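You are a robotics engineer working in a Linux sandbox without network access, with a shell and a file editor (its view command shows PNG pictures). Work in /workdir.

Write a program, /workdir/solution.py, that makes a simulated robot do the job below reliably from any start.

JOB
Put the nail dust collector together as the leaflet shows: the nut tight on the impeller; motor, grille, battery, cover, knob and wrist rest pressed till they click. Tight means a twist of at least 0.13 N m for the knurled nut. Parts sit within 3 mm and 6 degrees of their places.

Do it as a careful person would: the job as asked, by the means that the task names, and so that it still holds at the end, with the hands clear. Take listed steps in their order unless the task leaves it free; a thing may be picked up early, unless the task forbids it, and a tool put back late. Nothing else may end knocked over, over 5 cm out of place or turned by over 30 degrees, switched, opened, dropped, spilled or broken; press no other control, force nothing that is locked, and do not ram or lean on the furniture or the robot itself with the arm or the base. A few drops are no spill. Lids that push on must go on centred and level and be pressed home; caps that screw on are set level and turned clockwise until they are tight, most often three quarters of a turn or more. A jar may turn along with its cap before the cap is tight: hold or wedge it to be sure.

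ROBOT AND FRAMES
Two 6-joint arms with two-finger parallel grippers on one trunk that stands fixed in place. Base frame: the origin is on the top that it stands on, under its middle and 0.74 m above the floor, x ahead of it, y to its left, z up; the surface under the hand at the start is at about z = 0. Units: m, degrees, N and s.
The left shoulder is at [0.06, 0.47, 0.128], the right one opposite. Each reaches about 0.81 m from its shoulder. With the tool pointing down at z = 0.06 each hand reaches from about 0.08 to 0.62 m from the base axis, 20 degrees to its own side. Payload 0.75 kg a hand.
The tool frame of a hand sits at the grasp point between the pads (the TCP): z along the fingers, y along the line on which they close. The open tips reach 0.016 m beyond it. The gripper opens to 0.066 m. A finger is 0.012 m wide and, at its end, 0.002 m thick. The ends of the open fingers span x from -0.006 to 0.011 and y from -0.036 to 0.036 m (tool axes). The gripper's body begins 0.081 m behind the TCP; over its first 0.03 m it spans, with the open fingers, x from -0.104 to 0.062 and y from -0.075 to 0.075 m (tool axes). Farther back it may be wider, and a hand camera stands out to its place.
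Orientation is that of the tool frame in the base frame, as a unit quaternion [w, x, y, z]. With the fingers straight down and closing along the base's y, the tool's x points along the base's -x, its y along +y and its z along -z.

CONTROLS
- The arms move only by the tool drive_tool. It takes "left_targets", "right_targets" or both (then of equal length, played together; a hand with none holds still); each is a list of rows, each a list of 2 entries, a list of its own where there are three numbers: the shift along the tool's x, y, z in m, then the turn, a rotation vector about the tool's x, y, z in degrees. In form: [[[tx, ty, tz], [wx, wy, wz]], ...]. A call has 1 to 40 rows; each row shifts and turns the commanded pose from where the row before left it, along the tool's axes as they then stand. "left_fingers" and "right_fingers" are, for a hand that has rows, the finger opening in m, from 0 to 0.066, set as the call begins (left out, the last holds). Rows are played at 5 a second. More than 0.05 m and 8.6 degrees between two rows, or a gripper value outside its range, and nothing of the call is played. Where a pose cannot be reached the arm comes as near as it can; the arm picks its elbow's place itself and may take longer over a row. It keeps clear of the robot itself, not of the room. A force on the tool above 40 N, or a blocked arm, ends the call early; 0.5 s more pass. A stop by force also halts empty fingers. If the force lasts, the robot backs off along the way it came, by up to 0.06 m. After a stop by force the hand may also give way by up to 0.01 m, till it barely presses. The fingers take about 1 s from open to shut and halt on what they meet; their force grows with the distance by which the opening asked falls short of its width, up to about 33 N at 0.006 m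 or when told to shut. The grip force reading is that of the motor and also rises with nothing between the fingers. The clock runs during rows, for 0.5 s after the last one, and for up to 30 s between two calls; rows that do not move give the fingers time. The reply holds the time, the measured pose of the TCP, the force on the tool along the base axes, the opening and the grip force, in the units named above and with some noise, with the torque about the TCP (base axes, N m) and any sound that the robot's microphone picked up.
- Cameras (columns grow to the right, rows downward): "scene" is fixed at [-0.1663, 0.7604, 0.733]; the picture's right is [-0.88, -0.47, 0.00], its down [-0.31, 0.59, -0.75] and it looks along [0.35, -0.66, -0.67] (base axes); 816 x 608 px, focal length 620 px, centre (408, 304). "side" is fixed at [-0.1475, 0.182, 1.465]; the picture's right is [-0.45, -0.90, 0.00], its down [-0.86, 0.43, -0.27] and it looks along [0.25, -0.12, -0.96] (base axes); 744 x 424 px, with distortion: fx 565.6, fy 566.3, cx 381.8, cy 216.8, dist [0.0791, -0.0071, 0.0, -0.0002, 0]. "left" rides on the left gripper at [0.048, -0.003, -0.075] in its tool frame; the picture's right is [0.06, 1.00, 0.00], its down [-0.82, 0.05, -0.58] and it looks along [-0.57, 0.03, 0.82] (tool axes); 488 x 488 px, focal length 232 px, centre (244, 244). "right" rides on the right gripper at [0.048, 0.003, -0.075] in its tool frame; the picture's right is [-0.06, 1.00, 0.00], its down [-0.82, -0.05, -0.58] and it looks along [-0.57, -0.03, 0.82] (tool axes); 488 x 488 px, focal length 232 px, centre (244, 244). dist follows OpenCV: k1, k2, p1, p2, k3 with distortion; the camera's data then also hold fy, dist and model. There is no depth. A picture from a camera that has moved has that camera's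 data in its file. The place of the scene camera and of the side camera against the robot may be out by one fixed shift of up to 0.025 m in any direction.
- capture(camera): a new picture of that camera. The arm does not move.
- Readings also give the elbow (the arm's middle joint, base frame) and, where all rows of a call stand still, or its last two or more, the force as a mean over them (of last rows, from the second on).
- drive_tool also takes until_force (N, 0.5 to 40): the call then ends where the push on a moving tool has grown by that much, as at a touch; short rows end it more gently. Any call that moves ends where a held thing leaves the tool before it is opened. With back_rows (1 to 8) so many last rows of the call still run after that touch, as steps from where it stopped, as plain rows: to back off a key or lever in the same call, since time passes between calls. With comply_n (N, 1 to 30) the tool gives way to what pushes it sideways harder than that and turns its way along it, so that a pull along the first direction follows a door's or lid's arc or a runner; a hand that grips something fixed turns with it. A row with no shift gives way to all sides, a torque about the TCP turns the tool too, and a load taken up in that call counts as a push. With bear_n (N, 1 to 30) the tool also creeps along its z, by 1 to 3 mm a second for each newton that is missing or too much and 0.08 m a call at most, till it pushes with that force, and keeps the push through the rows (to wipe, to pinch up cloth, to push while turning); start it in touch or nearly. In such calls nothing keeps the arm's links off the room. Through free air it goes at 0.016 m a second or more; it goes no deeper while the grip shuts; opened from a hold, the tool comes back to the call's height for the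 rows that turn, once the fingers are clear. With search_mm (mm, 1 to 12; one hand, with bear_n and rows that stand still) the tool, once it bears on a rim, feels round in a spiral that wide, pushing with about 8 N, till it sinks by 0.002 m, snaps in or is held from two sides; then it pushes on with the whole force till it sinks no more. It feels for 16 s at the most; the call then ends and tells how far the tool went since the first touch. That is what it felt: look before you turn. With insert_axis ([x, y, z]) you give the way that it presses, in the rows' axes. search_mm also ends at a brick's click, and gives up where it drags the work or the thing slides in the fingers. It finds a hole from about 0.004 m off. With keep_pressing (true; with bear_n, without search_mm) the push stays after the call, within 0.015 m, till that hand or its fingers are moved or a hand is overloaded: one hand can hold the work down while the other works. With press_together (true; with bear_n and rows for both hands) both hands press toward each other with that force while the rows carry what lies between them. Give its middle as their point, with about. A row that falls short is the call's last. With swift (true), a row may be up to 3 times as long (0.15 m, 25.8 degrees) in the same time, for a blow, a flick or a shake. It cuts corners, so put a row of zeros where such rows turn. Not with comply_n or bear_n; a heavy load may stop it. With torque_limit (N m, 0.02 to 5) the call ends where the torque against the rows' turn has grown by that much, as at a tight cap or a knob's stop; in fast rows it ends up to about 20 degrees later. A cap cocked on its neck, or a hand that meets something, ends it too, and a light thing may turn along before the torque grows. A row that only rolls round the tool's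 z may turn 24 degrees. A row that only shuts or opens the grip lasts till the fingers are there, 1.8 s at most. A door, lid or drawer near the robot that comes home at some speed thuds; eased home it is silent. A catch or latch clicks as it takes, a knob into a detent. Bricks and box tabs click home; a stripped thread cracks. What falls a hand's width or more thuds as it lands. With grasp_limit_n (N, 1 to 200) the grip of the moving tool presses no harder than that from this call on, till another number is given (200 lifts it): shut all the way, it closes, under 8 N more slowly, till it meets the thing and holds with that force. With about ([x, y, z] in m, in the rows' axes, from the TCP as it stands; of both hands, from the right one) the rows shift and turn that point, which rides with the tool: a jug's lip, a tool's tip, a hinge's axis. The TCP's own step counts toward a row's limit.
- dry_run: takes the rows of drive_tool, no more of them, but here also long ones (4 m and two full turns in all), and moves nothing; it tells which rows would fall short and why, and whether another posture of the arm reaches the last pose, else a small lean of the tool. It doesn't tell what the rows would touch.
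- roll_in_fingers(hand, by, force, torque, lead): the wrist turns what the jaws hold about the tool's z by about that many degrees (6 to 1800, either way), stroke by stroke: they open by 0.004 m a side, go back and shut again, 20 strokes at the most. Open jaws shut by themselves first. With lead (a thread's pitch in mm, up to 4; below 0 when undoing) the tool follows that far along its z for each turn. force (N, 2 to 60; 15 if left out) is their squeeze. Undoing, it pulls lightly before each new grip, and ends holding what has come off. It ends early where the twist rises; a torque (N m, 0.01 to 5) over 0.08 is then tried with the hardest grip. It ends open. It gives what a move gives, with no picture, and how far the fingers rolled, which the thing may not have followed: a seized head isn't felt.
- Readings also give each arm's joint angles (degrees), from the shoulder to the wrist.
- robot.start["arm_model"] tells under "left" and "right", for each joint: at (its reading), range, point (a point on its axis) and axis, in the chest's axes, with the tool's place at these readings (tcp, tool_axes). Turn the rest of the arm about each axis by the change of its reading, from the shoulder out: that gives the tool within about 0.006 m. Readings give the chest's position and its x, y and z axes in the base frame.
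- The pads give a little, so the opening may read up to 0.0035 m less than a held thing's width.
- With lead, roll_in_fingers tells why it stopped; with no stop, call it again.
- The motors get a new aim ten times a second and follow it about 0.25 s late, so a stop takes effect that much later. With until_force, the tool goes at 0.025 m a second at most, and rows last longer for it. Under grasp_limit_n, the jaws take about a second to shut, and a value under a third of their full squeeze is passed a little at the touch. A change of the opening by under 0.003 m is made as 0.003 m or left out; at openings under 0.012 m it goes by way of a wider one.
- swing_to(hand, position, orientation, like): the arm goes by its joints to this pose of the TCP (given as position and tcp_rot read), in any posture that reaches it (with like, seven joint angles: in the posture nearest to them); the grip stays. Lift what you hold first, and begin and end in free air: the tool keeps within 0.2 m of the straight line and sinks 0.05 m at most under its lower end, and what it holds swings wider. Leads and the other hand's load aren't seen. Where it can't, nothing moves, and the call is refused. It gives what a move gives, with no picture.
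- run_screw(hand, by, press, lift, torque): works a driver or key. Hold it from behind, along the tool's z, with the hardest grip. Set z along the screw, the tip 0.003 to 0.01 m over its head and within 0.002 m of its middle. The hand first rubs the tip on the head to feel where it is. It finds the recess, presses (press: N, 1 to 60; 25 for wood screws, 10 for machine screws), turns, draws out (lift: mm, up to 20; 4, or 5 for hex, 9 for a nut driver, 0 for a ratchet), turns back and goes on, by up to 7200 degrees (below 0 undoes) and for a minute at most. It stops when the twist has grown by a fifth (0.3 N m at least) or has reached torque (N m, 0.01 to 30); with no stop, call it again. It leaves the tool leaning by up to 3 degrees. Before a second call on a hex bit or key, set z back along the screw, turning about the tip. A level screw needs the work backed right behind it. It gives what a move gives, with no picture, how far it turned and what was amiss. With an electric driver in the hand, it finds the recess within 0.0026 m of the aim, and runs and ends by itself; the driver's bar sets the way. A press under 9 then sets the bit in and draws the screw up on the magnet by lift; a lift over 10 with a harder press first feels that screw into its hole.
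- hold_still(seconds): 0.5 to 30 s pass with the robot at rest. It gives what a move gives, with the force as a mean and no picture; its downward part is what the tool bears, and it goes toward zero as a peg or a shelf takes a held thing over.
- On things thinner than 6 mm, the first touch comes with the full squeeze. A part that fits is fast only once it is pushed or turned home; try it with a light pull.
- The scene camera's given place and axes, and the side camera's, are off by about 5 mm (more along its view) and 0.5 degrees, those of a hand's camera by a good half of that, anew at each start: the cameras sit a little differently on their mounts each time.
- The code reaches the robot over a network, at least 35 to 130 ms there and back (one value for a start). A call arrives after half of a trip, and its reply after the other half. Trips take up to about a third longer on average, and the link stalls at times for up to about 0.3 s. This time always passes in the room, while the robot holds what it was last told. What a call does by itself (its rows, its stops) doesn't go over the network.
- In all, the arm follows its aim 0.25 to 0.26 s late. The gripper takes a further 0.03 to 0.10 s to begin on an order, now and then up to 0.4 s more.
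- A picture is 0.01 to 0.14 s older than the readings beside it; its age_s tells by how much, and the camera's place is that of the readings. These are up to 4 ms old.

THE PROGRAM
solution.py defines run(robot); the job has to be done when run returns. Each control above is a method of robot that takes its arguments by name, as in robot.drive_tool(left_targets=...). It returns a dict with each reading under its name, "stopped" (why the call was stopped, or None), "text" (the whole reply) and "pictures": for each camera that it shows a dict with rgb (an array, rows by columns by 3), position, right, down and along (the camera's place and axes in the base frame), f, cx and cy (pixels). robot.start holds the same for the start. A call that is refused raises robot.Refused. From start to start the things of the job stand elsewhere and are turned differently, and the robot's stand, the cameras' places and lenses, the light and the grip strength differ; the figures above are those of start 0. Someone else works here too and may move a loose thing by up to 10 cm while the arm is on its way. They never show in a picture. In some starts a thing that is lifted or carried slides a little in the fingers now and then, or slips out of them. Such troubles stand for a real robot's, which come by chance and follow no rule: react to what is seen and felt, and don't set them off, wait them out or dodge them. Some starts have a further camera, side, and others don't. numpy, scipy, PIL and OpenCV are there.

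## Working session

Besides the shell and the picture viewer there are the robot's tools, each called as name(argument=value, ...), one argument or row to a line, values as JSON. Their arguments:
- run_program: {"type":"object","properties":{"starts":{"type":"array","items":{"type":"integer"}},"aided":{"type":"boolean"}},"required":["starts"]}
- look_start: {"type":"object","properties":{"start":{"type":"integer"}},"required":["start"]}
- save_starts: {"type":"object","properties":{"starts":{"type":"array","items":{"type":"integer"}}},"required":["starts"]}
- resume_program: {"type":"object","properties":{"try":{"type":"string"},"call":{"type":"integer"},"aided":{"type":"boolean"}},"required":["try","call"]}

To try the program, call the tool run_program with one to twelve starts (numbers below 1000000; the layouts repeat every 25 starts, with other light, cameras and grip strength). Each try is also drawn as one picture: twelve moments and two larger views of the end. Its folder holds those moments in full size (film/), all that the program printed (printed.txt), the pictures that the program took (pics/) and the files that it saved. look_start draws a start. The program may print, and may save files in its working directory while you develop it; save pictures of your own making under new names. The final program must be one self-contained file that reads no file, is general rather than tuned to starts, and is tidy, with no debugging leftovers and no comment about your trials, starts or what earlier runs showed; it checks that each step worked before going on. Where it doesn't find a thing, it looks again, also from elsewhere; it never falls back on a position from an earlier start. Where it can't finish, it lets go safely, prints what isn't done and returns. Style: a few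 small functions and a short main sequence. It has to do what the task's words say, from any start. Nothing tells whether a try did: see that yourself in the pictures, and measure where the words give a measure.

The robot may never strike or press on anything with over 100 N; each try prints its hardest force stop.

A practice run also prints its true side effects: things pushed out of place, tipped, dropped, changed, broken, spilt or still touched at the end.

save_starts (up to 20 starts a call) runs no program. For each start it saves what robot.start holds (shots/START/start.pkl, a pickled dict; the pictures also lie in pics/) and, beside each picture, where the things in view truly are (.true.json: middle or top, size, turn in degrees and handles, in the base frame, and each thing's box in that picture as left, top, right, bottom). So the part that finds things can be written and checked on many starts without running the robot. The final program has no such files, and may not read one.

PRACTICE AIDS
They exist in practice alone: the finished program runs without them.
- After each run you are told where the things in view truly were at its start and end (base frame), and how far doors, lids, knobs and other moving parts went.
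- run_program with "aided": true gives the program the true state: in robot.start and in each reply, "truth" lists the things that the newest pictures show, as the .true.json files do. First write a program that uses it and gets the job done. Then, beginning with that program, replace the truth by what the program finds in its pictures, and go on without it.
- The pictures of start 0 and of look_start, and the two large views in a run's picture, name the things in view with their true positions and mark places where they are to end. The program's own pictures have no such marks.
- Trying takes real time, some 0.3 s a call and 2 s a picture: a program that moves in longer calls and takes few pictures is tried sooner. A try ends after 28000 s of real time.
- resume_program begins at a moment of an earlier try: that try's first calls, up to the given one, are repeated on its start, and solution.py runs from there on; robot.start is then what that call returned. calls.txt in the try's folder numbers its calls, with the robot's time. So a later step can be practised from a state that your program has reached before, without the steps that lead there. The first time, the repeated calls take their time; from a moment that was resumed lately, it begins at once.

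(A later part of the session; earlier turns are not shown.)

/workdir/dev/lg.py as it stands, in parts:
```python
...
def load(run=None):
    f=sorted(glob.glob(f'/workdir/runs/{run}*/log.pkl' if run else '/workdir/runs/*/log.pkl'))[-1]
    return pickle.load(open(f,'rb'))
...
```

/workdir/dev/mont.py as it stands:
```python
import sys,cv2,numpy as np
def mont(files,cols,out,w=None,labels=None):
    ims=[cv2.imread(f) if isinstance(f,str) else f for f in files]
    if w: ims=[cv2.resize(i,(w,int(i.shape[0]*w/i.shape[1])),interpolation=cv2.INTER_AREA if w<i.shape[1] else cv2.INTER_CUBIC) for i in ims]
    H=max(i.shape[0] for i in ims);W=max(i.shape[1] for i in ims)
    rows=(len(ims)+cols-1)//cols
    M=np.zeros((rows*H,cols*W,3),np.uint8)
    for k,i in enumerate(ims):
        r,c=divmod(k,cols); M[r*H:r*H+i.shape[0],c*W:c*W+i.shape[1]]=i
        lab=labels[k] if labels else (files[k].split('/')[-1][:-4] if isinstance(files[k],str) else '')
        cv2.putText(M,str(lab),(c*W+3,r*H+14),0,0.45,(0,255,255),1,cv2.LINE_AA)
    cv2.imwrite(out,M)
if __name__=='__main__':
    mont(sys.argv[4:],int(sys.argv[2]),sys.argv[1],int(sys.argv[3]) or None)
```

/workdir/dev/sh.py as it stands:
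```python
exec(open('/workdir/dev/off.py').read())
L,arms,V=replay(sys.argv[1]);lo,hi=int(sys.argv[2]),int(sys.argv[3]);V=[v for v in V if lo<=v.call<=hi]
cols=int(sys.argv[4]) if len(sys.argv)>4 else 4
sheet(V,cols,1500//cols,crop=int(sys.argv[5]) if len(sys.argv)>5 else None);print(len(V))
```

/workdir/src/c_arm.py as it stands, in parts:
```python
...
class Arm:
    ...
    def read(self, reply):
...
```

```bash
cd /workdir; cat runs/021_start7/marks.txt | head; python dev/calls.py 021_start7 60 110; python dev/sh.py 021_start7 68 100 4
```

```text
48 motor
53 motor
208 motor
434 motor
624 motor
813 motor
968 motor
1194 motor
61 l 12 3.6s tips [ 58.5 210.1 275. ] z [0.7 9.7] q5 -2 F [0.6, -0.1, 1.4] T 0.08 o 66.0 0.0 left_fingers=0.066  
63 l 10 4.0s tips [ 31.6 136.6 266.5] z [ -1.2 -17.6] q5 -3 F [-1.0, -5.3, 3.2] T 0.07 o 66.0 0.1 left_fingers=0.066  
65 l 12 3.5s tips [226.  159.3 263.4] z [  6.6 -14.1] q5 -4 F [-2.2, 2.8, -3.9] T 0.01 o 66.0 0.1 left_fingers=0.066  
67 l 13 3.8s tips [381.8 322.6 263.6] z [10.5 -5.7] q5 -3 F [-2.9, 1.0, -2.2] T -0.1 o 66.0 0.0 left_fingers=0.066  
69 l 11 3.3s tips [318.2 470.1 274.1] z [-10.   0.] q5 -3 F [3.3, 0.2, 0.1] T 0.01 o 66.0 0.0  
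70 r 3 1.9s tips [ 316.  -470.   273.2] z [-10.1   0.1] q5 4 F [-4.1, -0.1, -3.5] T 0.05 o 66.0 0.1 right_fingers=0.066  
72 r 12 3.7s tips [ 240.7 -289.6  273.6] z [-6.8 -7.5] q5 5 F [-3.0, -3.2, -3.6] T -0.04 o 66.0 0.0 right_fingers=0.066  
74 r 12 3.6s tips [  59.2 -212.8  272.5] z [  0.5 -10.4] q5 5 F [0.4, -2.1, -2.2] T -0.04 o 66.0 0.1 right_fingers=0.066  
76 r 10 3.1s tips [  29.  -138.6  264.7] z [-1.4 17.6] q5 5 F [0.7, 3.2, 1.0] T 0.0 o 66.0 0.1 right_fingers=0.066  
78 r 12 3.6s tips [ 227.  -157.6  263.7] z [ 6.9 14. ] q5 4 F [-2.1, -2.5, -4.0] T -0.06 o 66.0 0.1 right_fingers=0.066  
80 r 13 4.2s tips [ 381.7 -322.9  265.3] z [10.6  5.3] q5 4 F [-1.9, -1.0, -1.9] T 0.07 o 66.0 0.2 right_fingers=0.066  
82 r 11 33.0s tips [ 317.4 -471.6  275.6] z [-9.5  0.2] q5 4 F [5.1, 0.3, 1.9] T 0.05 o 66.0 0.0  
83 l 27 6.6s tips [269.8 -37.9 219.5] z [ 10.1 -22.3] q5 -2 F [-2.0, 7.7, -2.2] T -0.06 o 66.0 0.0 left_fingers=0.066  
85 l 14 4.0s tips [283.2 -64.3 187.2] z [  7.5 -17.5] q5 -62 F [-4.0, 8.9, -2.9] T 0.11 o 66.0 0.0 left_fingers=0.066  
87 l 28 6.9s tips [317.7 470.8 274.2] z [-9.2 -1.5] q5 -4 F [6.1, -0.7, 3.6] T -0.04 o 66.0 0.0  
88 r 17 4.2s tips [ 262.3 -157.   218.1] z [13.8 20. ] q5 6 F [5.7, 4.2, 2.4] T 0.07 o 66.0 0.1 right_fingers=0.066  
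90 r 15 4.6s tips [298.2 -92.5 192.1] z [-0.7  0.2] q5 -55 F [-4.4, -6.4, -2.9] T -0.07 o 66.0 0.0 right_fingers=0.066  
    housing  m0.90 [303.5 -99.8   0.1] [ 0.7 -0.4  0.1] [ 0.1 -0.   0.1] 257
    housing  m0.91 [ 302.1 -100.3   -0.1] [-1.4 -0.4 -0.2] [-0.2  0.2 -0.2] 252
    housing  m0.87 [ 303.6 -100.     0. ] [1.5 0.2 0.1] [ 0.  -0.3 -0. ] 268
    housing  m0.87 [303.  -99.2  -0.3] [-0.6  0.8 -0.3] [0.2 0.1 0.2] 233
    aloft {'name': 'motor', 'match': np.float64(0.42405407256183897), 'sure': np.float64(0.10640502222745905)}
92 r 22 32.0s tips [ 317.7 -471.7  276.7] z [-9.9  0.5] q5 4 F [3.5, 0.1, 2.0] T 0.05 o 66.0 0.1  
93 l 24 5.9s tips [188.   48.6 125.5] z [-2.  -0.6] q5 5 F [-1.7, 6.8, -0.2] T 0.0 o 66.0 0.0 left_fingers=0.066  
    measure motor m0.18 [182.8  51.9  27.2] [-0.3  1.6  0.2] [0.5 1.  1.7] 
95 l 24 8.4s tips [315.4 469.9 274.8] z [-9.9 -1.5] q5 -4 F [4.5, -1.7, 2.6] T 0.06 o 66.0 0.0 left_fingers=0.066  
97 l 12 3.8s tips [241.1 287.1 273.5] z [-6.3  7.7] q5 -2 F [-0.8, 0.7, -2.2] T -0.03 o 66.0 0.1 left_fingers=0.066  
99 l 12 3.8s tips [ 58.1 210.3 273.8] z [ 0.9 10. ] q5 -2 F [0.1, -1.5, 0.0] T 0.08 o 66.0 0.1 left_fingers=0.066  
101 l 10 3.7s tips [ 32.6 136.4 265.9] z [ -1.2 -17.8] q5 -3 F [-1.4, -4.9, 4.2] T 0.05 o 66.0 0.1 left_fingers=0.066  
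103 l 12 3.6s tips [226.8 158.  263.6] z [  6.6 -13.9] q5 -3 F [-2.8, 3.2, -2.9] T 0.03 o 66.0 0.1 left_fingers=0.066  
105 l 13 3.7s tips [381.2 322.1 263.9] z [10.6 -5.5] q5 -4 F [-4.8, 1.5, -4.1] T -0.01 o 66.0 0.1 left_fingers=0.066  
107 l 11 3.4s tips [318.1 471.4 275.4] z [-9.7 -0.4] q5 -3 F [0.7, 0.3, -1.5] T -0.05 o 66.0 0.1  
108 r 3 1.5s tips [ 317.7 -470.2  275.9] z [-9.3  0.1] q5 5 F [0.2, -0.9, 1.4] T 0.08 o 66.0 0.0 right_fingers=0.066  
110 r 12 3.5s tips [ 239.8 -288.   274.9] z [-6.7 -7.7] q5 5 F [-2.7, -3.2, -3.7] T 0.04 o 66.0 0.2 right_fingers=0.066  
15
```

```bash
cd /workdir; python dev/calls.py 021_start7 47 57; python dev/sh.py 021_start7 48 55 3; cat > dev/t40.py <<'E'
exec(open('/workdir/dev/off.py').read())
L=pickle.load(open(f'/workdir/runs/{sys.argv[1]}/log.pkl','rb'));k=0;last=None
for n,kw,r in L:
    if n=='note':continue
    T=r.get('truth');T=T['things'] if isinstance(T,dict) else T
    if T and int(sys.argv[2])<=k<=int(sys.argv[3]):
        for t in T:
            if t['name'].split()[-1] in sys.argv[4:]:print(k,t)
    k+=1
E
python dev/t40.py 021_start7 46 56 motor
```

```text
47 r 13 13.1s tips [ 274.5 -145.5  164.1] z [17.9 27.8] q5 13 F [3.4, 3.9, 0.8] T 0.02 o 66.0 0.0 right_fingers=0.066  
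    misses {}
    cal {}
49 r 22 35.7s tips [ 482.6 -194.2   83.6] z [-22.6  18.5] q5 -113 F [-6.8, -2.8, -0.7] T -0.06 o 66.0 0.1 right_fingers=0.066  
    measure motor m0.57 [ 444.8 -161.3   15.7] [-2.   3.1  1.2] [ 0.  -0.1  2. ] 
51 r 10 3.8s tips [ 459.1 -172.2   37.7] z [-23.2  17.4] q5 -116 F [-0.8, -0.7, 0.2] T 0.0 o 39.1 0.0 right_fingers=0.039  
    measure motor m0.02 [ 444.7 -161.1   15.8] [-0.   0.2  0.1] [-0.   0.1 -0. ] 
53 r 11 3.4s tips [ 458.6 -172.7  120.7] z [-23.8  16.9] q5 -110 F [-1.0, -0.2, -3.1] T -0.01 o 39.1 0.1  
54 r 32 19.2s tips [ 457.2 -170.5   98.7] z [-3.1  2.7] q5 77 F [8.0, 4.4, 0.5] T 0.04 o 66.0 0.0 right_fingers=0.066  
    measure motor m0.00 [ 444.8 -161.3   15.7] [0. 0. 0.] [-0.   0.1 -0. ] 
56 r 19 7.7s tips [ 314.1 -470.9  276.8] z [-9.5  0.4] q5 4 F [4.7, 1.0, 2.4] T -0.07 o 66.0 0.1  
57 l 3 1.5s tips [316.6 469.3 272.4] z [-10.4  -0.1] q5 -3 F [-6.0, 1.3, -4.9] T -0.08 o 66.0 0.1 left_fingers=0.066  
4
46 {'name': 'fan motor', 'centre': [0.467, -0.178, 0.015], 'size': [0.032, 0.032, 0.04], 'yaw': -38.0, 'tilt': 95, 'foot_top_z': [-0.003, 0.032]}
47 {'name': 'fan motor', 'centre': [0.467, -0.178, 0.015], 'size': [0.032, 0.032, 0.04], 'yaw': -38.0, 'tilt': 95, 'foot_top_z': [-0.003, 0.032]}
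48 {'name': 'fan motor', 'centre': [0.467, -0.178, 0.015], 'size': [0.032, 0.032, 0.04], 'yaw': -38.0, 'tilt': 95, 'foot_top_z': [-0.003, 0.032]}
49 {'name': 'fan motor', 'centre': [0.467, -0.178, 0.015], 'size': [0.032, 0.032, 0.04], 'yaw': -38.0, 'tilt': 95, 'foot_top_z': [-0.003, 0.032]}
50 {'name': 'fan motor', 'centre': [0.467, -0.178, 0.015], 'size': [0.032, 0.032, 0.04], 'yaw': -38.0, 'tilt': 95, 'foot_top_z': [-0.003, 0.032]}
51 {'name': 'fan motor', 'centre': [0.437, -0.233, 0.012], 'size': [0.032, 0.032, 0.04], 'yaw': 73.0, 'tilt': 119, 'foot_top_z': [-0.016, 0.04]}
52 {'name': 'fan motor', 'centre': [0.437, -0.233, 0.012], 'size': [0.032, 0.032, 0.04], 'yaw': 73.0, 'tilt': 119, 'foot_top_z': [-0.016, 0.04]}
53 {'name': 'fan motor', 'centre': [0.437, -0.233, 0.012], 'size': [0.032, 0.032, 0.04], 'yaw': 73.0, 'tilt': 119, 'foot_top_z': [-0.016, 0.04]}
54 {'name': 'fan motor', 'centre': [0.437, -0.233, 0.012], 'size': [0.032, 0.032, 0.04], 'yaw': 73.0, 'tilt': 119, 'foot_top_z': [-0.016, 0.04]}
55 {'name': 'fan motor', 'centre': [0.437, -0.233, 0.012], 'size': [0.032, 0.032, 0.04], 'yaw': 73.0, 'tilt': 119, 'foot_top_z': [-0.016, 0.04]}
56 {'name': 'fan motor', 'centre': [0.437, -0.233, 0.012], 'size': [0.032, 0.032, 0.04], 'yaw': 73.0, 'tilt': 119, 'foot_top_z': [-0.016, 0.04]}
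```

View /workdir/dev/m.png

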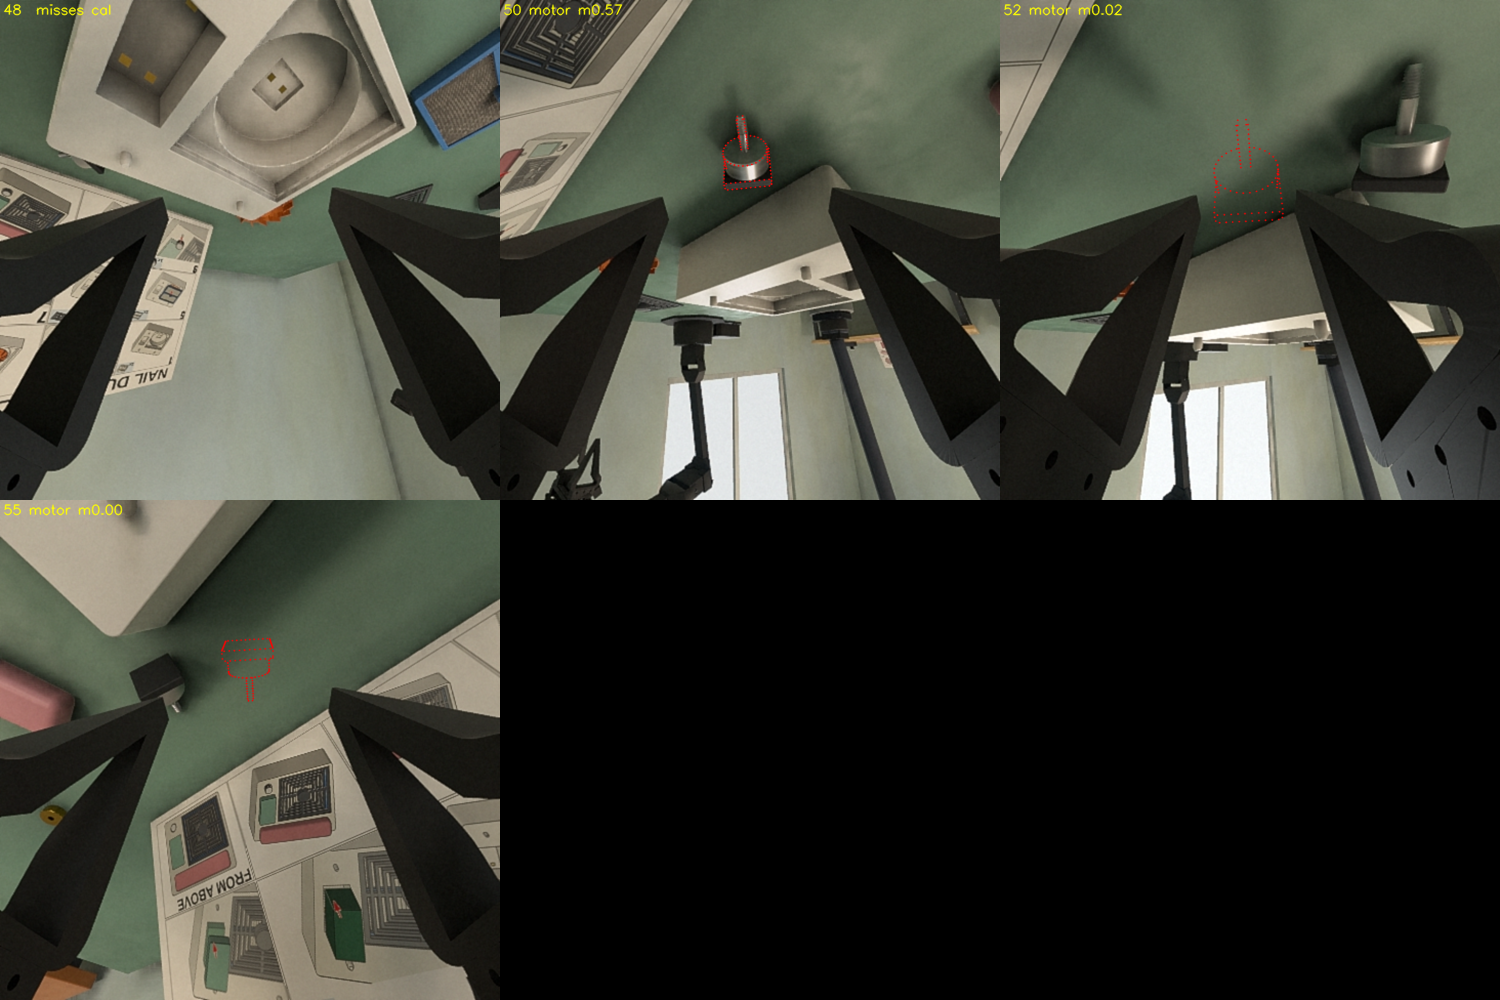

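```bash
cd /workdir; cat runs/021_start4/marks.txt | tr '\n' ' '; python dev/calls.py 021_start4 168 290 | cut -c1-190
```

```text
48 motor 66 motor 79 over motor 108 impeller 121 over impeller 136 nut 148 over nut 320 filter 334 over filter 355 grille 370 over grille 413 battery 427 over battery 456 cover 468 over cover 489 knob 503 over knob 522 rest 534 over rest 168 r 5 1.8s tips [141.3  78.2  35.2] z [-0.4 -1.4] q5 119 F [-0.7, -4.8, 34.3] T 0.01 o 22.2 32.8  
169 r 5 1.8s tips [141.1  78.4  36.3] z [-0.4 -1.5] q5 119 F [2.3, 9.6, 4.2] T 0.06 o 22.2 33.2  
170 r 6 2.3s tips [140.7  78.4  38.6] z [-0.6 -1.6] q5 119 F [-0.6, -10.4, -0.6] T 0.08 o 38.2 0.0 right_fingers=0.038  
171 r 3 1.6s tips [141.   80.1  37.7] z [-0.4 -1.2] q5 119 F [2.2, 6.8, 0.0] T 0.02 o 38.2 0.0  
172 r 3 1.5s tips [140.6  78.3  36.5] z [-0.5 -1.5] q5 119 F [0.1, 0.9, -0.7] T 0.04 o 38.2 0.0  
173 r 3 1.4s tips [140.5  79.4  36.3] z [-0.5 -1.3] q5 119 F [2.4, 12.3, 0.1] T 0.06 o 38.2 0.1  
174 r 3 1.5s tips [140.3  77.4  37.3] z [-0.5 -1.7] q5 119 F [-0.6, -0.7, -2.8] T 0.01 o 38.2 0.2  
175 r 11 3.2s tips [141.2  79.1  41.9] z [-0.3 -1.1] q5 -105 F [-0.2, -0.1, -1.2] T -0.07 o 38.2 0.0  
    stroke {'name': 'nut', 'way': array([ 0.39,  0.05,  1.91,  3.11, -0.31,  0.  ])}
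176 r 3 1.4s tips [141.3  79.5  40.1] z [-0.3 -1. ] q5 -105 F [1.7, 10.2, -0.4] T -0.03 o 38.2 0.1  
177 r 6 2.4s tips [141.5  79.3  40.3] z [-0.2 -1. ] q5 -105 F [1.5, 9.0, -0.2] T -0.06 o 23.0 20.1 right_fingers=0.02  
178 r 5 1.8s tips [141.2  79.   40. ] z [-0.3 -1.1] q5 -105 F [0.5, 3.6, 4.6] T 0.05 o 23.0 20.1  
179 r 30 9.0s tips [140.4  79.5  39.3] z [-0.2 -1.3] q5 164 F [1.2, -0.7, 4.9] T 0.08 o 23.0 20.4 torque_limit=0.1  
180 r 5 2.4s tips [140.7  79.   39. ] z [-0.2 -1.4] q5 164 F [-0.2, -4.3, 10.9] T -0.08 o 23.0 20.0  
181 r 5 1.8s tips [141.   78.8  34.8] z [-0.1 -1.7] q5 164 F [1.2, 7.3, 18.5] T 0.04 o 23.1 20.2 snap 
182 r 5 1.8s tips [140.7  78.7  35. ] z [-0.2 -1.8] q5 164 F [-1.0, -7.8, 0.1] T -0.07 o 23.0 20.2  
183 r 6 2.2s tips [140.2  79.9  35.5] z [-0.1 -1.6] q5 164 F [0.9, 6.4, 0.6] T 0.01 o 38.0 0.0 right_fingers=0.038  
184 r 3 1.4s tips [140.1  78.6  35.8] z [-0.2 -1.8] q5 164 F [0.8, 3.8, -0.9] T 0.06 o 38.0 0.0  
185 r 3 1.4s tips [140.7  80.9  36.9] z [-0.1 -1.3] q5 164 F [2.6, 13.1, -1.0] T -0.04 o 38.0 0.0  
186 r 3 1.4s tips [140.4  78.7  36.8] z [-0.  -1.8] q5 164 F [0.2, 4.6, -2.7] T 0.03 o 38.0 0.1  
187 r 3 1.4s tips [140.2  79.4  40.4] z [-0.1 -1.5] q5 164 F [1.6, 6.9, -2.9] T 0.0 o 38.0 0.1  
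188 r 13 3.3s tips [140.5  80.4  45.1] z [ 0.  -0.9] q5 -104 F [1.2, 5.6, -0.4] T -0.05 o 38.0 0.1  
    stroke {'name': 'nut', 'way': array([-0.36,  1.31,  5.08,  3.12, -0.31,  0.01])}
189 r 3 1.5s tips [140.9  81.5  44.7] z [ 0.1 -0.6] q5 -105 F [1.1, 7.1, 1.0] T -0.1 o 38.0 0.1  
190 r 3 1.4s tips [140.7  80.7  42.4] z [ 0.  -0.7] q5 -105 F [1.1, 6.5, 0.6] T -0.11 o 38.0 0.0  
191 r 3 1.5s tips [140.3  80.8  44.2] z [ 0. -1.] q5 -105 F [0.2, -1.8, 0.4] T -0.01 o 38.0 0.1  
192 r 3 1.4s tips [140.   79.3  39.1] z [-0.2 -1.6] q5 -105 F [-1.8, -9.2, -0.1] T 0.0 o 38.0 0.1  
193 r 6 2.5s tips [140.2  78.7  39.2] z [-0.1 -1.8] q5 -105 F [-0.3, -5.8, 2.5] T -0.03 o 23.1 20.2 right_fingers=0.02 pop 
194 r 5 1.8s tips [140.3  78.6  39.3] z [-0.1 -1.8] q5 -105 F [1.5, 8.0, 8.4] T -0.08 o 23.1 19.5  
195 r 31 7.8s tips [140.8  79.9  39.1] z [-0.  -1.8] q5 164 F [0.7, 5.1, 6.5] T 0.09 o 23.0 19.9 torque_limit=0.1  
196 r 5 2.2s tips [140.7  78.3  38.4] z [ 0.  -2.3] q5 164 F [-1.8, -6.8, 11.1] T -0.04 o 23.0 19.5  
197 r 5 1.7s tips [141.1  77.9  35. ] z [-0.  -2.7] q5 164 F [0.3, 3.1, 18.4] T -0.05 o 23.0 19.8 snap 
198 r 5 1.9s tips [139.9  77.5  35. ] z [-0.2 -3.2] q5 164 F [-2.2, -12.1, -5.1] T -0.05 o 23.0 20.0  
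199 r 6 2.1s tips [139.9  78.3  35.6] z [-0.1 -3.1] q5 164 F [-0.3, 2.8, 0.7] T 0.01 o 38.0 0.0 right_fingers=0.038  
200 r 3 1.4s tips [139.7  79.4  35.5] z [-0.1 -2.8] q5 164 F [1.3, 7.5, -0.3] T -0.01 o 38.0 0.1  
201 r 3 1.4s tips [139.9  79.8  37.6] z [-0.1 -2.7] q5 164 F [2.4, 12.3, -1.0] T 0.04 o 38.0 0.0  
202 r 3 1.4s tips [139.8  79.2  38. ] z [-0.1 -2.8] q5 164 F [1.4, 7.9, -3.1] T -0.01 o 38.0 0.1  
203 r 3 1.4s tips [139.8  78.4  38.6] z [-0.1 -3. ] q5 164 F [-0.1, -0.6, -3.4] T 0.01 o 38.0 0.0  
204 r 13 3.4s tips [140.  79.  44.] z [ 0.  -2.3] q5 -105 F [-1.1, -3.6, -2.0] T -0.07 o 38.0 0.1  
    stroke {'name': 'nut', 'way': array([-0.83, -0.08,  4.01,  3.09, -0.29,  0.01])}
205 r 3 1.4s tips [140.2  80.4  41.7] z [-0. -2.] q5 -105 F [1.1, 10.1, 1.3] T -0.05 o 38.0 0.0  
206 r 3 1.5s tips [140.1  79.9  39.7] z [ 0.  -2.1] q5 -105 F [2.4, 11.5, 0.5] T -0.07 o 38.0 0.1  
207 r 6 2.4s tips [139.8  78.   40.1] z [-0.1 -2.6] q5 -105 F [-1.4, -10.8, 0.1] T -0.01 o 23.1 20.3 right_fingers=0.02  
208 r 5 1.8s tips [139.9  78.1  40. ] z [-0.1 -2.7] q5 -105 F [-0.7, -2.5, 3.9] T -0.06 o 23.1 20.5  
209 r 31 9.0s tips [140.4  78.   38.3] z [-0.1 -3.4] q5 165 F [2.3, 4.6, 7.3] T 0.07 o 22.9 18.7 torque_limit=0.1  
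210 r 5 2.1s tips [140.3  77.9  38.3] z [-0.1 -3.8] q5 165 F [-2.2, -12.6, 0.1] T -0.08 o 22.7 19.2  
211 r 6 2.4s tips [140.   78.2  40.9] z [-0.3 -3.7] q5 164 F [-1.6, -9.0, -1.0] T -0.08 o 37.8 0.0 right_fingers=0.038  
212 r 13 3.4s tips [140.2  78.7  38.4] z [-0.1 -3.5] q5 -105 F [0.7, 0.2, -0.3] T -0.03 o 37.8 0.0  
    stroke {'name': 'nut', 'way': array([-0.67, -0.31, -1.56,  3.07, -0.29,  0.01])}
213 r 3 1.4s tips [139.9  77.9  39.6] z [-0.2 -3.7] q5 -105 F [-0.4, -8.6, -1.7] T -0.04 o 37.8 0.1  
214 r 6 2.4s tips [140.4  78.3  39. ] z [-0.1 -3.7] q5 -105 F [1.9, 7.5, 1.6] T 0.02 o 23.0 20.1 right_fingers=0.02  
215 r 5 1.8s tips [140.5  78.2  38.9] z [-0.1 -3.9] q5 -105 F [0.0, -1.9, 5.1] T -0.1 o 23.0 19.5  
216 r 31 9.0s tips [140.3  78.6  37.2] z [-0.3 -4. ] q5 164 F [-0.6, -4.3, 1.3] T 0.13 o 22.5 18.1 torque_limit=0.1 pop 
217 r 5 1.8s tips [140.4  77.7  36.8] z [-0.2 -4.5] q5 164 F [-1.6, -9.8, 12.4] T -0.09 o 22.5 18.3  
218 r 5 1.7s tips [140.6  77.9  35.1] z [-0.2 -4.8] q5 164 F [-0.8, -5.5, 18.9] T 0.0 o 22.5 18.1  
219 r 5 1.8s tips [140.7  77.9  34.9] z [-0.3 -5. ] q5 164 F [-1.3, -10.0, 27.9] T -0.03 o 22.5 18.6  
220 r 5 1.8s tips [140.8  77.9  34.8] z [-0.2 -5.3] q5 164 F [-0.8, -9.3, 34.8] T -0.02 o 22.5 18.2 snap 
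221 r 5 1.9s tips [140.3  78.   35.1] z [-0.3 -5.8] q5 164 F [-0.6, 0.0, -0.4] T -0.02 o 22.5 18.1  
222 r 6 2.2s tips [139.7  78.2  35.4] z [-0.4 -5.6] q5 164 F [-0.3, -0.1, 0.1] T -0.03 o 38.5 0.0 right_fingers=0.038  
223 r 3 1.8s tips [139.9  78.2  36.8] z [-0.4 -5.7] q5 164 F [-1.5, -5.4, -1.9] T -0.02 o 38.5 0.1  
224 r 3 1.4s tips [140.4  80.1  36.8] z [-0.2 -5.1] q5 164 F [1.8, 12.3, -1.0] T -0.05 o 38.5 0.0  
225 r 3 1.4s tips [140.2  80.   38.6] z [-0.2 -5.1] q5 164 F [2.9, 14.4, -1.0] T 0.0 o 38.5 0.1  
226 r 3 1.4s tips [140.2  79.2  38.8] z [-0.2 -5.3] q5 164 F [0.6, 4.9, -2.1] T 0.04 o 38.5 0.2  
227 r 13 3.7s tips [140.   80.2  39.4] z [-0.3 -4.8] q5 -105 F [0.8, 4.9, -2.3] T -0.06 o 38.5 0.1  
    stroke {'name': 'nut', 'way': array([-0.88,  1.11, -0.64,  3.05, -0.29,  0.01])}
228 r 6 2.4s tips [140.2  80.2  41. ] z [-0.3 -4.7] q5 -105 F [0.6, 2.4, -0.4] T 0.0 o 22.4 21.5 right_fingers=0.02 pop 
229 r 5 1.8s tips [140.2  79.9  40.5] z [-0.2 -5. ] q5 -105 F [-2.4, -12.2, 1.0] T 0.06 o 22.4 20.8  
230 r 30 6.8s tips [139.9  81.   39.5] z [-0.4 -5. ] q5 164 F [-0.5, 2.1, 3.1] T 0.07 o 22.4 20.9 torque_limit=0.1  
231 r 5 1.8s tips [140.4  80.8  38.5] z [-0.4 -5.4] q5 164 F [-2.5, -10.4, 10.7] T -0.08 o 22.4 21.1  
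232 r 5 1.8s tips [140.8  80.1  35.8] z [-0.5 -6.1] q5 164 F [0.3, 0.9, 18.6] T -0.02 o 22.5 18.3  
233 r 5 1.8s tips [140.5  79.   34.6] z [-0.5 -6.7] q5 164 F [0.6, -4.6, 27.0] T 0.0 o 22.6 18.4 snap 
234 r 5 1.8s tips [140.1  78.9  34.7] z [-0.6 -6.9] q5 164 F [0.5, 3.4, 0.1] T -0.12 o 22.6 18.0  
235 r 6 2.2s tips [139.7  78.7  35.1] z [-0.8 -6.9] q5 164 F [-1.6, -9.4, -1.6] T 0.04 o 37.6 0.1 right_fingers=0.038  
236 r 3 1.4s tips [140.   80.3  41.3] z [-0.6 -6.5] q5 164 F [-1.3, -7.8, -0.9] T 0.02 o 37.6 0.1  
237 r 3 1.4s tips [140.1  80.4  42.2] z [-0.6 -6.4] q5 164 F [-2.0, -11.9, -1.3] T 0.0 o 37.6 0.0  
238 r 3 1.4s tips [140.2  82.2  41.9] z [-0.5 -6.1] q5 164 F [0.3, 4.1, 1.9] T 0.02 o 37.6 0.1  
239 r 3 1.8s tips [139.8  79.7  34.9] z [-0.6 -6.7] q5 164 F [-0.9, -4.0, -1.4] T -0.03 o 37.6 0.1  
240 r 13 3.5s tips [140.7  80.   31.9] z [-0.5 -7. ] q5 -105 F [0.0, 0.3, -2.5] T -0.06 o 37.6 0.2  
    stroke {'name': 'nut', 'way': array([-0.12,  0.98, -8.13,  3.01, -0.28,  0.01])}
241 r 3 1.4s tips [140.9  80.3  34.6] z [-0.4 -6.8] q5 -105 F [2.8, 16.9, -0.9] T 0.03 o 37.6 0.0  
242 r 3 1.4s tips [140.8  80.9  39.7] z [-0.4 -6.3] q5 -105 F [2.1, 16.0, -0.2] T -0.02 o 37.6 0.1  
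243 r 6 2.4s tips [140.8  80.7  42.2] z [-0.5 -6.2] q5 -105 F [2.0, 11.4, -0.4] T 0.02 o 22.5 20.9 right_fingers=0.02 pop 
244 r 5 1.8s tips [140.9  80.5  42. ] z [-0.5 -6.4] q5 -105 F [-2.1, -11.4, 0.5] T -0.08 o 22.5 21.0  
245 r 31 11.8s tips [140.2  81.8  39.6] z [-0.6 -6.5] q5 164 F [0.9, 10.3, 7.4] T 0.07 o 22.4 20.2 torque_limit=0.1  
246 r 5 1.7s tips [140.3  81.8  39.1] z [-0.7 -7.1] q5 165 F [-0.7, -6.6, 11.5] T -0.08 o 22.4 20.5  
247 r 5 1.8s tips [140.5  81.8  35.8] z [-0.8 -8.3] q5 164 F [-0.4, -9.6, 17.8] T 0.07 o 22.5 20.8  
248 r 5 1.8s tips [140.7  81.7  35.5] z [-0.8 -8.8] q5 164 F [-2.5, -13.0, 26.2] T 0.01 o 22.5 21.2  
249 r 5 1.6s tips [140.2  80.8  26.8] z [-0.9 -9.8] q5 164 F [1.4, 8.0, 4.1] T -0.05 o 23.0 24.0 snap stopped in row 4 (right hand): the force on the tool passed its limit at 40 N (the readi
250 r 5 1.8s tips [140.1  80.2  27.2] z [-1.6 -9.9] q5 164 F [-3.2, -10.0, -4.4] T -0.07 o 23.1 20.2  
251 r 6 2.1s tips [136.4  80.3  27.5] z [-1.9 -9.8] q5 164 F [0.9, 8.8, 3.6] T -0.09 o 37.8 0.1 right_fingers=0.038  
252 r 3 1.5s tips [140.9  80.2  31.9] z [-1.7 -9.6] q5 164 F [0.1, -2.7, -2.7] T 0.02 o 38.1 0.0  
253 r 3 1.9s tips [140.8  82.2  43.3] z [-1.7 -8.6] q5 164 F [-1.3, -3.4, -1.6] T -0.03 o 38.1 0.1  
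254 r 3 1.4s tips [141.   81.6  35.5] z [-1.7 -8.8] q5 164 F [1.6, 12.6, -0.8] T -0.06 o 38.1 0.0  
255 r 3 1.4s tips [140.8  81.6  40.4] z [-1.7 -8.7] q5 164 F [0.4, 4.6, -1.4] T -0.06 o 38.1 0.0  
256 r 13 3.4s tips [141.2  82.9  47.8] z [-1.6 -7.9] q5 -104 F [-0.7, -0.6, -0.6] T -0.04 o 38.1 0.1  
    stroke {'name': 'nut', 'way': array([ 0.37,  3.8 ,  7.76,  2.99, -0.3 , -0.01])}
257 r 3 1.4s tips [141.5  81.1  37.3] z [-1.5 -8.6] q5 -105 F [0.9, 3.4, -1.4] T -0.06 o 38.1 0.2  
258 r 3 1.4s tips [141.6  82.6  48.9] z [-1.5 -7.9] q5 -105 F [-2.0, -10.6, -1.6] T 0.0 o 38.1 0.0  
259 r 3 1.4s tips [141.8  82.1  37.4] z [-1.6 -8.6] q5 -105 F [0.6, 6.0, 0.7] T 0.01 o 38.1 0.1  
260 r 3 1.5s tips [141.8  81.7  43. ] z [-1.6 -8.6] q5 -105 F [-1.3, -10.2, -0.9] T -0.02 o 38.1 0.0  
261 r 6 2.4s tips [142.3  81.6  42.4] z [-1.5 -8.6] q5 -105 F [0.4, 5.0, 3.9] T 0.02 o 22.4 21.0 right_fingers=0.02 pop 
262 r 5 1.8s tips [142.3  81.3  42.2] z [-2.  -8.6] q5 -106 F [1.9, 7.7, 7.2] T -0.11 o 22.4 20.7  
263 r 31 12.6s tips [141.2  80.5  39.5] z [-2.3 -9. ] q5 164 F [0.7, 6.9, 5.7] T 0.08 o 22.5 21.0 torque_limit=0.1  
264 r 5 2.0s tips [142.1  79.6  36.6] z [-3. -9.] q5 164 F [-1.7, -5.0, 8.7] T -0.04 o 22.4 20.5  
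265 r 5 1.8s tips [140.8  79.8  35.9] z [-3.4 -8.8] q5 164 F [-1.0, 4.5, 20.3] T -0.13 o 22.7 21.6 snap 
266 r 5 1.8s tips [140.5  79.7  36.1] z [-3.9 -8.7] q5 163 F [-2.4, -5.7, -0.7] T -0.1 o 22.7 21.7  
267 r 6 2.2s tips [141.1  79.1  32.5] z [-4.2 -8.9] q5 163 F [2.3, 10.1, 0.0] T -0.08 o 37.7 0.1 right_fingers=0.038  
268 r 3 1.8s tips [141.   80.2  43.6] z [-4.3 -8.2] q5 163 F [-1.7, -9.5, -0.6] T -0.02 o 37.7 0.1  
269 r 3 1.4s tips [140.8  78.   33.7] z [-4.3 -9. ] q5 163 F [-1.5, -2.5, -1.9] T -0.08 o 37.7 0.0  
270 r 3 1.4s tips [141.   79.1  38.6] z [-4.3 -8.6] q5 163 F [0.2, 1.7, -2.7] T -0.01 o 37.7 0.1  
271 r 3 1.4s tips [141.1  79.   38.6] z [-4.2 -8.5] q5 163 F [0.2, 2.5, -1.9] T -0.08 o 37.7 0.1  
272 r 13 3.6s tips [141.5  79.2  41.4] z [-4.1 -8.2] q5 -105 F [-0.3, 0.8, -1.7] T -0.07 o 37.7 0.1  
    stroke {'name': 'nut', 'way': array([ 0.64,  0.12,  1.35,  2.98, -0.3 , -0.08])}
273 r 3 1.4s tips [141.6  79.5  43.8] z [-4.1 -8. ] q5 -105 F [-0.7, -3.2, -0.8] T -0.11 o 37.7 0.0  
274 r 3 1.4s tips [141.5  79.6  48.2] z [-4.1 -8. ] q5 -105 F [-3.2, -11.9, -0.7] T 0.01 o 37.7 0.1  
275 r 3 1.6s tips [141.6  79.1  38.4] z [-4.2 -8.6] q5 -105 F [-1.9, -11.6, -0.9] T -0.03 o 37.7 0.0  
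276 r 3 1.4s tips [141.6  79.   40.3] z [-4.2 -8.6] q5 -105 F [-3.2, -12.3, -0.7] T 0.01 o 37.7 0.0  
277 r 6 2.4s tips [141.6  79.4  40.3] z [-4.2 -8.4] q5 -105 F [1.5, 10.3, 6.2] T -0.05 o 22.6 19.7 right_fingers=0.02  
278 r 5 1.8s tips [141.6  79.5  40.4] z [-4.7 -8.2] q5 -105 F [0.1, 2.3, 5.5] T -0.11 o 22.6 19.8  
279 r 31 8.6s tips [140.2  79.   37.6] z [-5.2 -8.2] q5 67 F [1.7, 8.8, 3.4] T -0.19 o 22.9 20.6 torque_limit=0.1  stopped in row 21 (right hand): the torque grew by the amount asked; the co
280 r 5 1.8s tips [140.2  78.9  37.7] z [-5.6 -8.3] q5 67 F [-3.3, -11.5, -4.3] T -0.13 o 22.7 20.5  
281 r 6 2.2s tips [139.6  78.3  34.8] z [-5.8 -8.6] q5 67 F [1.2, 9.6, -0.1] T -0.04 o 37.8 0.1 right_fingers=0.038  
282 r 3 1.4s tips [139.6  77.5  34.7] z [-6.  -8.7] q5 66 F [-0.2, -3.9, -1.9] T -0.06 o 37.8 0.1  
283 r 3 1.4s tips [139.8  79.2  39.6] z [-5.8 -8.2] q5 67 F [1.9, 9.1, -1.3] T -0.02 o 37.8 0.1  
284 r 8 2.5s tips [140.1  78.6  40.7] z [-5.9 -7.8] q5 -105 F [1.7, 13.4, -0.4] T -0.07 o 37.8 0.0  
    stroke {'name': 'nut', 'way': array([-0.78, -0.45,  0.69,  2.98, -0.3 , -0.13])}
285 r 6 2.4s tips [140.1  80.1  45.7] z [-5.8 -7.2] q5 -105 F [1.9, 12.2, 1.9] T -0.02 o 19.8 0.1 right_fingers=0.02  
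    stroke {'name': 'nut', 'way': array([-0.79,  1.02,  5.71,  2.99, -0.3 , -0.13])}
286 r 6 2.2s tips [140.3  79.3  42.3] z [-5.8 -7.6] q5 -105 F [3.4, 13.0, -1.7] T -0.06 o 37.8 0.0 right_fingers=0.038  
287 r 8 2.8s tips [140.1  79.3  69.6] z [-6.4 -7.2] q5 -106 F [0.4, -0.6, 1.0] T 0.03 o 37.8 0.0  
    housing  m0.80 [161.7  50.5   0.3] [ 0.8  1.9 -0.5] [ 0.5 -0.1  0.4] 91
289 r 8 2.9s tips [145.4  81.1  54.3] z [ 0.1 -0.6] q5 -105 F [1.4, 14.3, -0.2] T 0.09 o 37.8 0.0  
290 r 8 2.4s tips [142.7  82.4  64.9] z [0.9 2.7] q5 -104 F [-1.0, -3.8, 1.6] T -0.04 o 37.8 0.0  
```

```bash
cd /workdir; tail -n1 runs/019_start0/printed.txt; cat > dev/t41.py <<'E'
exec(open('/workdir/dev/off.py').read())
L=pickle.load(open(f'/workdir/runs/{sys.argv[1]}/log.pkl','rb'));k=0
for n,kw,r in L:
    if n=='note':continue
    if r.get('heard') or r.get('stopped'):print(k,r.get('heard'),'|',r.get('stopped'))
    if k==int(sys.argv[2]):print(r['text'])
    k+=1
E
python dev/t41.py 021_start4 -1 | cut -c1-220
```

```text
calls 519 cpu 92
103 snap | None
164 pop | None
181 snap | None
193 pop | None
197 snap | None
216 pop | None
220 snap | None
228 pop | None
233 snap | None
243 pop | None
249 snap | stopped in row 4 (right hand): the force on the tool passed its limit at 40 N (the readings are from after the stop); the commanded pose is now the measured one
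261 pop | None
265 snap | None
279 None | stopped in row 21 (right hand): the torque grew by the amount asked; the commanded pose is now the measured one
405 None | stopped in row 2 (left hand): the force on the tool changed by as much as was asked; the commanded pose now lies on the row's line, as far along as the tool got
409 snap | None
451 snap | None
484 snap | None
517 snap | None
553 snap | None
```

```bash
cd /workdir; grep -l roll_in_fingers runs/*/solution.py; for r in 008_start4 009_start0 010_start0 011_start0 012_start0 013_start0 014_start0 015_start0 016_start0 017_start11 018_start0 019_start0 020_start0; do echo "== $r $(grep -c roll_in_fingers runs/$r/solution.py)"; head -c 700 runs/$r/printed.txt | tr '\n' ' '; echo; done; ls dev
```

```text
runs/009_start0/solution.py
runs/012_start0/solution.py
== 008_start4 0
housing [ 1. -1.]; leaflet [-90.   3.]; motor [  1. -21.]; impeller [ 4. -2.]; nut [-0. -1.]; filter [ 2. -0.]; grille [ 6. -1.]; battery [ 2. -1.]; cover [ 3. -1.]; knob [ 1. -0.]; rest [ 2. -0.]; calls 76 cpu 68 
== 009_start0 1
motor right 6.6 False motor right 3.0 True hover t=225 [-0.6 -0.1 -0.3] [-0.3  0.8  0.5] F [-2.8 -2.7 -3. ] o=28.8  hover t=233 [-0.8 -3.   0.4] [-0.3 -1.3 -0.1] F [-1.6 -1.2  0.8] o=28.8   6 t=243 [ 1.2  1.5 -9.1] [-0.  -0.2  0. ] F [-1.1 -2.4 -0.8] o=28.8   3 t=244 [-0.2 -1.7 -8.4] [-0.8  0.2 -0.1] F [0.6 3.1 1.4] o=28.8   0 t=245 [-0.2  1.2 -4.5] [-0.4  0.4 -0.1] F [0.5 0.2 1.6] o=28.8   -3 t=246 [-0.3  1.3 -4.1] [-0.4  0.1  0.1] F [-2.6 -3.7  4.8] o=28.8   -6 t=248 [-1.1 -0.3  1.1] [-0.5  0.3 -0. ] F [-1.  -3.9  0.9] o=28.8   -10 t=249 [-1.  -0.7  1.6] [-0.7  0.4 -0. ] F [1.2 3.  9.3] o=28.8   -14 t=250 [-1.1 -1.1  1.9] [-0.8  0.3 -0. ] F [ 1.8  0.7 12.7] o=28.8   -19 t=251 [-1.8 -0.9  2
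== 010_start0 0
l a sd [0.6  0.72 2.2  0.15 0.09 0.1 ] creep [0.1  0.09 0.09] lag [-0.24  0.02 -0.15  0.43 -0.12 -0.34] l b sd [0.86 0.4  1.48 0.13 0.1  0.15] creep [0.11 0.07 0.09] lag [-0.3   0.07 -0.15  0.32 -0.09 -0.27] Traceback (most recent call last):   File "solution.py", line 1144, in run     try: _run(Logged(robot))          ~~~~^^^^^^^^^^^^^^^   File "solution.py", line 1119, in run     arm.play([aim + sign * p * DEG for p in prof], rest=rest)     ~~~~~~~~^^^^^^^^^^^^^^^^^^^^^^^^^^^^^^^^^^^^^^^^^^^^^^^^^   File "solution.py", line 365, in play     return all(self.drive(rows[k:k + 40], **options) for k in range(0, len(rows), 40))   File "solution.py", line 365, in <genexpr>     return all(self.dri
== 011_start0 0
l 0 a sd [0.71 0.49 0.72 0.2 ] same [0.89 0.69 0.55 0.08] lag [-0.13 -0.31 -0.15  0.3   0.18 -0.35] l 0 a1 sd [0.6  0.62 1.02 0.13] same [0.43 0.38 1.18 0.08] lag [-0.12 -0.32  0.28  0.4  -0.12 -0.27] l 0 b sd [0.94 0.35 1.14 0.1 ] same [0.62 0.41 0.46 0.09] lag [-0.11 -0.35  0.34  0.4  -0.17 -0.4 ] l 0 c sd [0.61 0.29 1.93 0.14] same [0.53 0.67 0.23 0.07] lag [-0.12 -0.46  0.51  0.37 -0.3  -0.36] l 0 e sd [0.49 0.31 0.44 0.09] same [0.2  0.09 0.31 0.07] lag [-0.14 -0.47  0.11  0.46  0.04 -0.12] l 0 f sd [0.6  0.27 0.8  0.07] same [0.49 0.36 1.13 0.08] lag [-0.08 -0.49  0.25  0.22  0.09 -0.28] l 0 g sd [0.73 0.41 0.21 0.13] same [0.49 0.5  1.23 0.15] lag [-0.05 -0.75  0.43  0.28 -0.   -0.39]
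== 012_start0 1
motor right 3.7 True settled 5 t=222 [0.2 0.1 0.8] [-0.3 -0.  -0.2] F [ 0.8  2.3 -0.6] o=28.8 seen t=222 [0.6 0.3 0.5] [ 0.6 -0.1  0.8] F [ 0.8  2.3 -0.6] o=28.8 settled 4 t=231 [0.1 0.1 0.6] [ 0.1  0.2 -0.1] F [0.9 1.7 0. ] o=28.8 seen t=231 [-0.5  0.2  0.6] [ 0.5  0.7 -1.8] F [0.9 1.7 0. ] o=28.8 start t=254 [-1.4 -1.3 -9.1] [-0.2  0.3 -0.1] F [-0.1  2.1 -0.2] o=28.8 search t=263 [-1.2 -1.9  4.9] [-2.1  0.9 -0.7] F [-0.9 -1.3 -1.8] o=28.8 the right tool went since the first touch: [-0.001, -0.0016, -0.0093] heard: snap stopped in row 10 (right hand): it sank and bears again, or is held from two sides; the commanded pose is now the measured one still t=264 [-1.2 -1.9  4.9] [-2.1  0.9 -0.7] 
== 013_start0 0
nut right 2.7 True settled False 12 t=442 [-0.5  0.3 -3.6] [-0.3  0.1  0.1] F [-1.1  0.2  1.2] o=22.4 seen t=442 [-0.5  0.1 -3.7] [-0.2  0.1  0.2] F [-1.1  0.2  1.2] o=22.4 start t=468 [ -0.9  -1.5 -12.9] [-0.3 -0.2 -0.4] F [-1.  -0.9  0. ] o=22.4 dip t=470 [-0.5 -0.1 -3.7] [ 0.6 -0.5 -0.4] F [-0.9 -2.7  2.6] o=22.4 home t=472 [-0.7 -0.7 -3.6] [ 0.5 -0.5 -0.4] F [-1.3 -1.6  8.1] o=22.4   TRUE knurled nut [0.24, -0.02, 0.048] -135.0 0 [0.043, 0.052]   File "solution.py", line 1186, in run   File "solution.py", line 1169, in insert   File "solution.py", line 1132, in screw   File "solution.py", line 376, in follow   File "solution.py", line 364, in play   File "solution.py", line 364, in <gene
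== 014_start0 0
grip t=480 [-3.3 -2.6  0.2] [  -0.1    0.5 -142.4] F [-2.9 -4.3  0.1] o=22.2    -100.0 lag 0.2 tz 0.11 F [-0.8 -1.6  1.4] [-4.1 -0.2  0.3]      -61.0 lag 0.3 tz 0.14 F [-1.9 -5.1  1.4] [-3.2  1.9  0.3]      -21.0 lag 0.1 tz 0.07 F [-1.7 -2.7  1.9] [-0.9  2.7  0.1]      18.0 lag 0.4 tz 0.1 F [-2.3 -1.6 -0.1] [1.6 2.3 0.2]      58.0 lag 0.1 tz 0.07 F [-2.5 -2.6 -0.9] [ 2.8  0.6 -0. ]      98.0 lag -0.2 tz 0.03 F [-0.3  0.7 -0.1] [ 2.8 -2.  -0.2]      138.0 lag 0.2 tz 0.07 F [-1.  -2.2  0. ] [ 1.1 -3.6  0.1]     TRUE fan impeller [0.24, -0.02, 0.032] 154.0 1 [0.025, 0.04]   TRUE fan motor [0.24, -0.02, 0.028] 89.0 1 [0.008, 0.049]   TRUE knurled nut [0.24, -0.02, 0.048] -57.0 1 [0.043, 0.053] g
== 015_start0 0
impeller left 0.3 True   tap [ -0.02   1.46 -10.43] [ 0.51 -0.52 -0.  ] [-3.3  8.7 -0.7] snap   home [ 0.15  0.47 -2.81] [ 0.48 -0.34 -0.05] [ 0.6 -2.5  1.2] due 0 nut right 1.4 True   tap [-0.91 -1.81 -7.44] [-0.55  0.18 -0.06] [-0.8 -2.1  1.1]    stroke 0 [-1.14 -2.32 -2.98] [ 0.45 -0.25  1.21] 319 [-0.05, 0.07, 0.06] [2.1 3.7 0.9] [0.4  0.82 0.78]  None   stroke 1 [ 0.03 -0.95  0.97] [-0.11 -0.1   1.05] 319 [0.04, -0.07, 0.09] [ 0.2  0.1 -0.1] [0.39 0.87 0.74]  None   stroke 2 [-0.06  0.7   1.18] [-0.06  0.7   1.18] 319 [0.03, -0.06, 0.1] [ 0.5  1.1 -0.4] [-0.25  0.5   0.69]  None   stroke 3 [-0.32 -1.37  0.57] [-0.   -0.18  0.45] 318 [0.02, 0.01, 0.05] [1.5 0.2 0.7] [-0.26  0.35  0.33]  
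== 016_start0 0
motor right 8.2 False 156 motor right 4.5 True 189   tap [-0.3 -0.4 -2.7] [-2.   1.9  0.1] [-2.2 -5.2  4.7] 0   home [ 1.3  1.4 -5.2] [-0.9  1.7  0.1] due 0   seen [-0.5 -1.   0. ] [-1.3 -1.9 -0.3] 0.72 impeller left 0.3 True 258   tap [-0.2  0.5 -5.2] [-0.1 -0.3 -0. ] [0.1 2.5 1.5] 0   home [-0.3  0.2 -1.1] [-0.6 -0.5  0. ] due 0   seen [ 0.1 -0.  -2.8] [ 0.3 -0.4  0. ] 0.67 nut right 1.4 True 333 Trouble with the nut: it lies askew in the fingers. nut right 1.4 True 355 Trouble with the nut: it lies askew in the fingers. nut right 1.4 True 380 Trouble with the nut: the fingers met something. nut right 1.4 True 394 Trouble with the nut: the fingers met something. nut right 1.4 True 411 Trou
== 017_start11 0
right hand would fall short: row 18, 19, 20, 21, 22, 23, 24, 25, 26, 27, 28, 29, 30, 31, 32, 33, 34, 35, 36, 37, 38, 39 (row 18: the arm would meet the robot's body; short by 0.005 m and 0.0 degrees; no clear posture reaches the last pose from here) calls 70 cpu 1 
== 018_start0 0
 motor r 8.2 via 142; Trouble with the motor: it slipped out of the fingers. Not done: motor, impeller, nut, filter, grille, battery, cover, knob, rest (row 1 steps farther than a row can; nothing moved).  calls 101 cpu 90 
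== 019_start0 0
 motor r 8.2 via 139;  motor r 4.5  185; tap [-0.4 -1. -2.8]; press 18; press 30; seen [-0.7 -1. -0.1] 1 0.74 snap;  impeller l 0.3  247; tap [-0.2 0.3 -8. ]; seen [-0.  0.1 -1.5] 1 0.64 ;  nut r 2.5  300; tap [-0.2 0.5 -3.5]; w 160 0.09 22 pop; w 160 0.08 23 pop; w 159 0.14 23 nap; w 160 0.1 20 nap; w 160 0.11 20 pop; w 160 0.09 19 nap; w 159 0.12 19 nap; w 159 0.04 23 nap; w 159 0.09 0 nap; w -97 -0.28 22 nap; tighten [0.07 0.12 0.18 0.19 0.23] 0.09 22.4; seen [1.  0.5 -0.1] 0 0.63 popsnappopsnappopsnap;  filter l 0.3  695; tap [-0.2 0. -6.2]; seen [0.5 0.8 -0.2] 1 0.7 ;  grille l 0.3  745; tap [-1.  0.6 -4.1]; press 18; press 30; seen [-0.5 0.6 1.4] 0 0.6 snap;  battery r 0.4  838; tap [-
== 020_start0 0
 calls 96 cpu 1 
Ts.pkl
Ts2.pkl
Ts3.pkl
W005.pkl
an1.py
ba.py
base0.py
base1.py
cal007.pkl
calls.py
f1.py
f2.py
geo.py
h1.py
h2.py
h3.py
h4.py
hook.py
k1.py
k2.py
k3.py
k4.py
k5.py
kin.pkl
lay.py
leaf.py
lg.py
m.png
m0.png
m14.png
m2.png
mk.sh
mont.py
names.py
off.py
p1.py
p2.py
pa.txt
pb.txt
plan_a.txt
plot.py
rs.sh
sh.py
st.py
t1.py
t10.py
t11.py
t12.py
t13.py
t14.py
t15.py
t16.py
t17.py
t18.py
t19.py
t2.py
t20.py
t21.py
t22.py
t23.py
t24.py
t25.py
t26.py
t27.py
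t28.py
t29.py
t3.py
t30.py
t31.py
t32.py
t33.py
t34.py
t35.py
t36.py
t4.py
t40.py
t41.py
t5.py
t6.py
t7.py
t8.py
t9.py
v1.py
x1.py
x2.py
x3.py
x4.py
x5.py
x6.py
x7.py
x8.py
```

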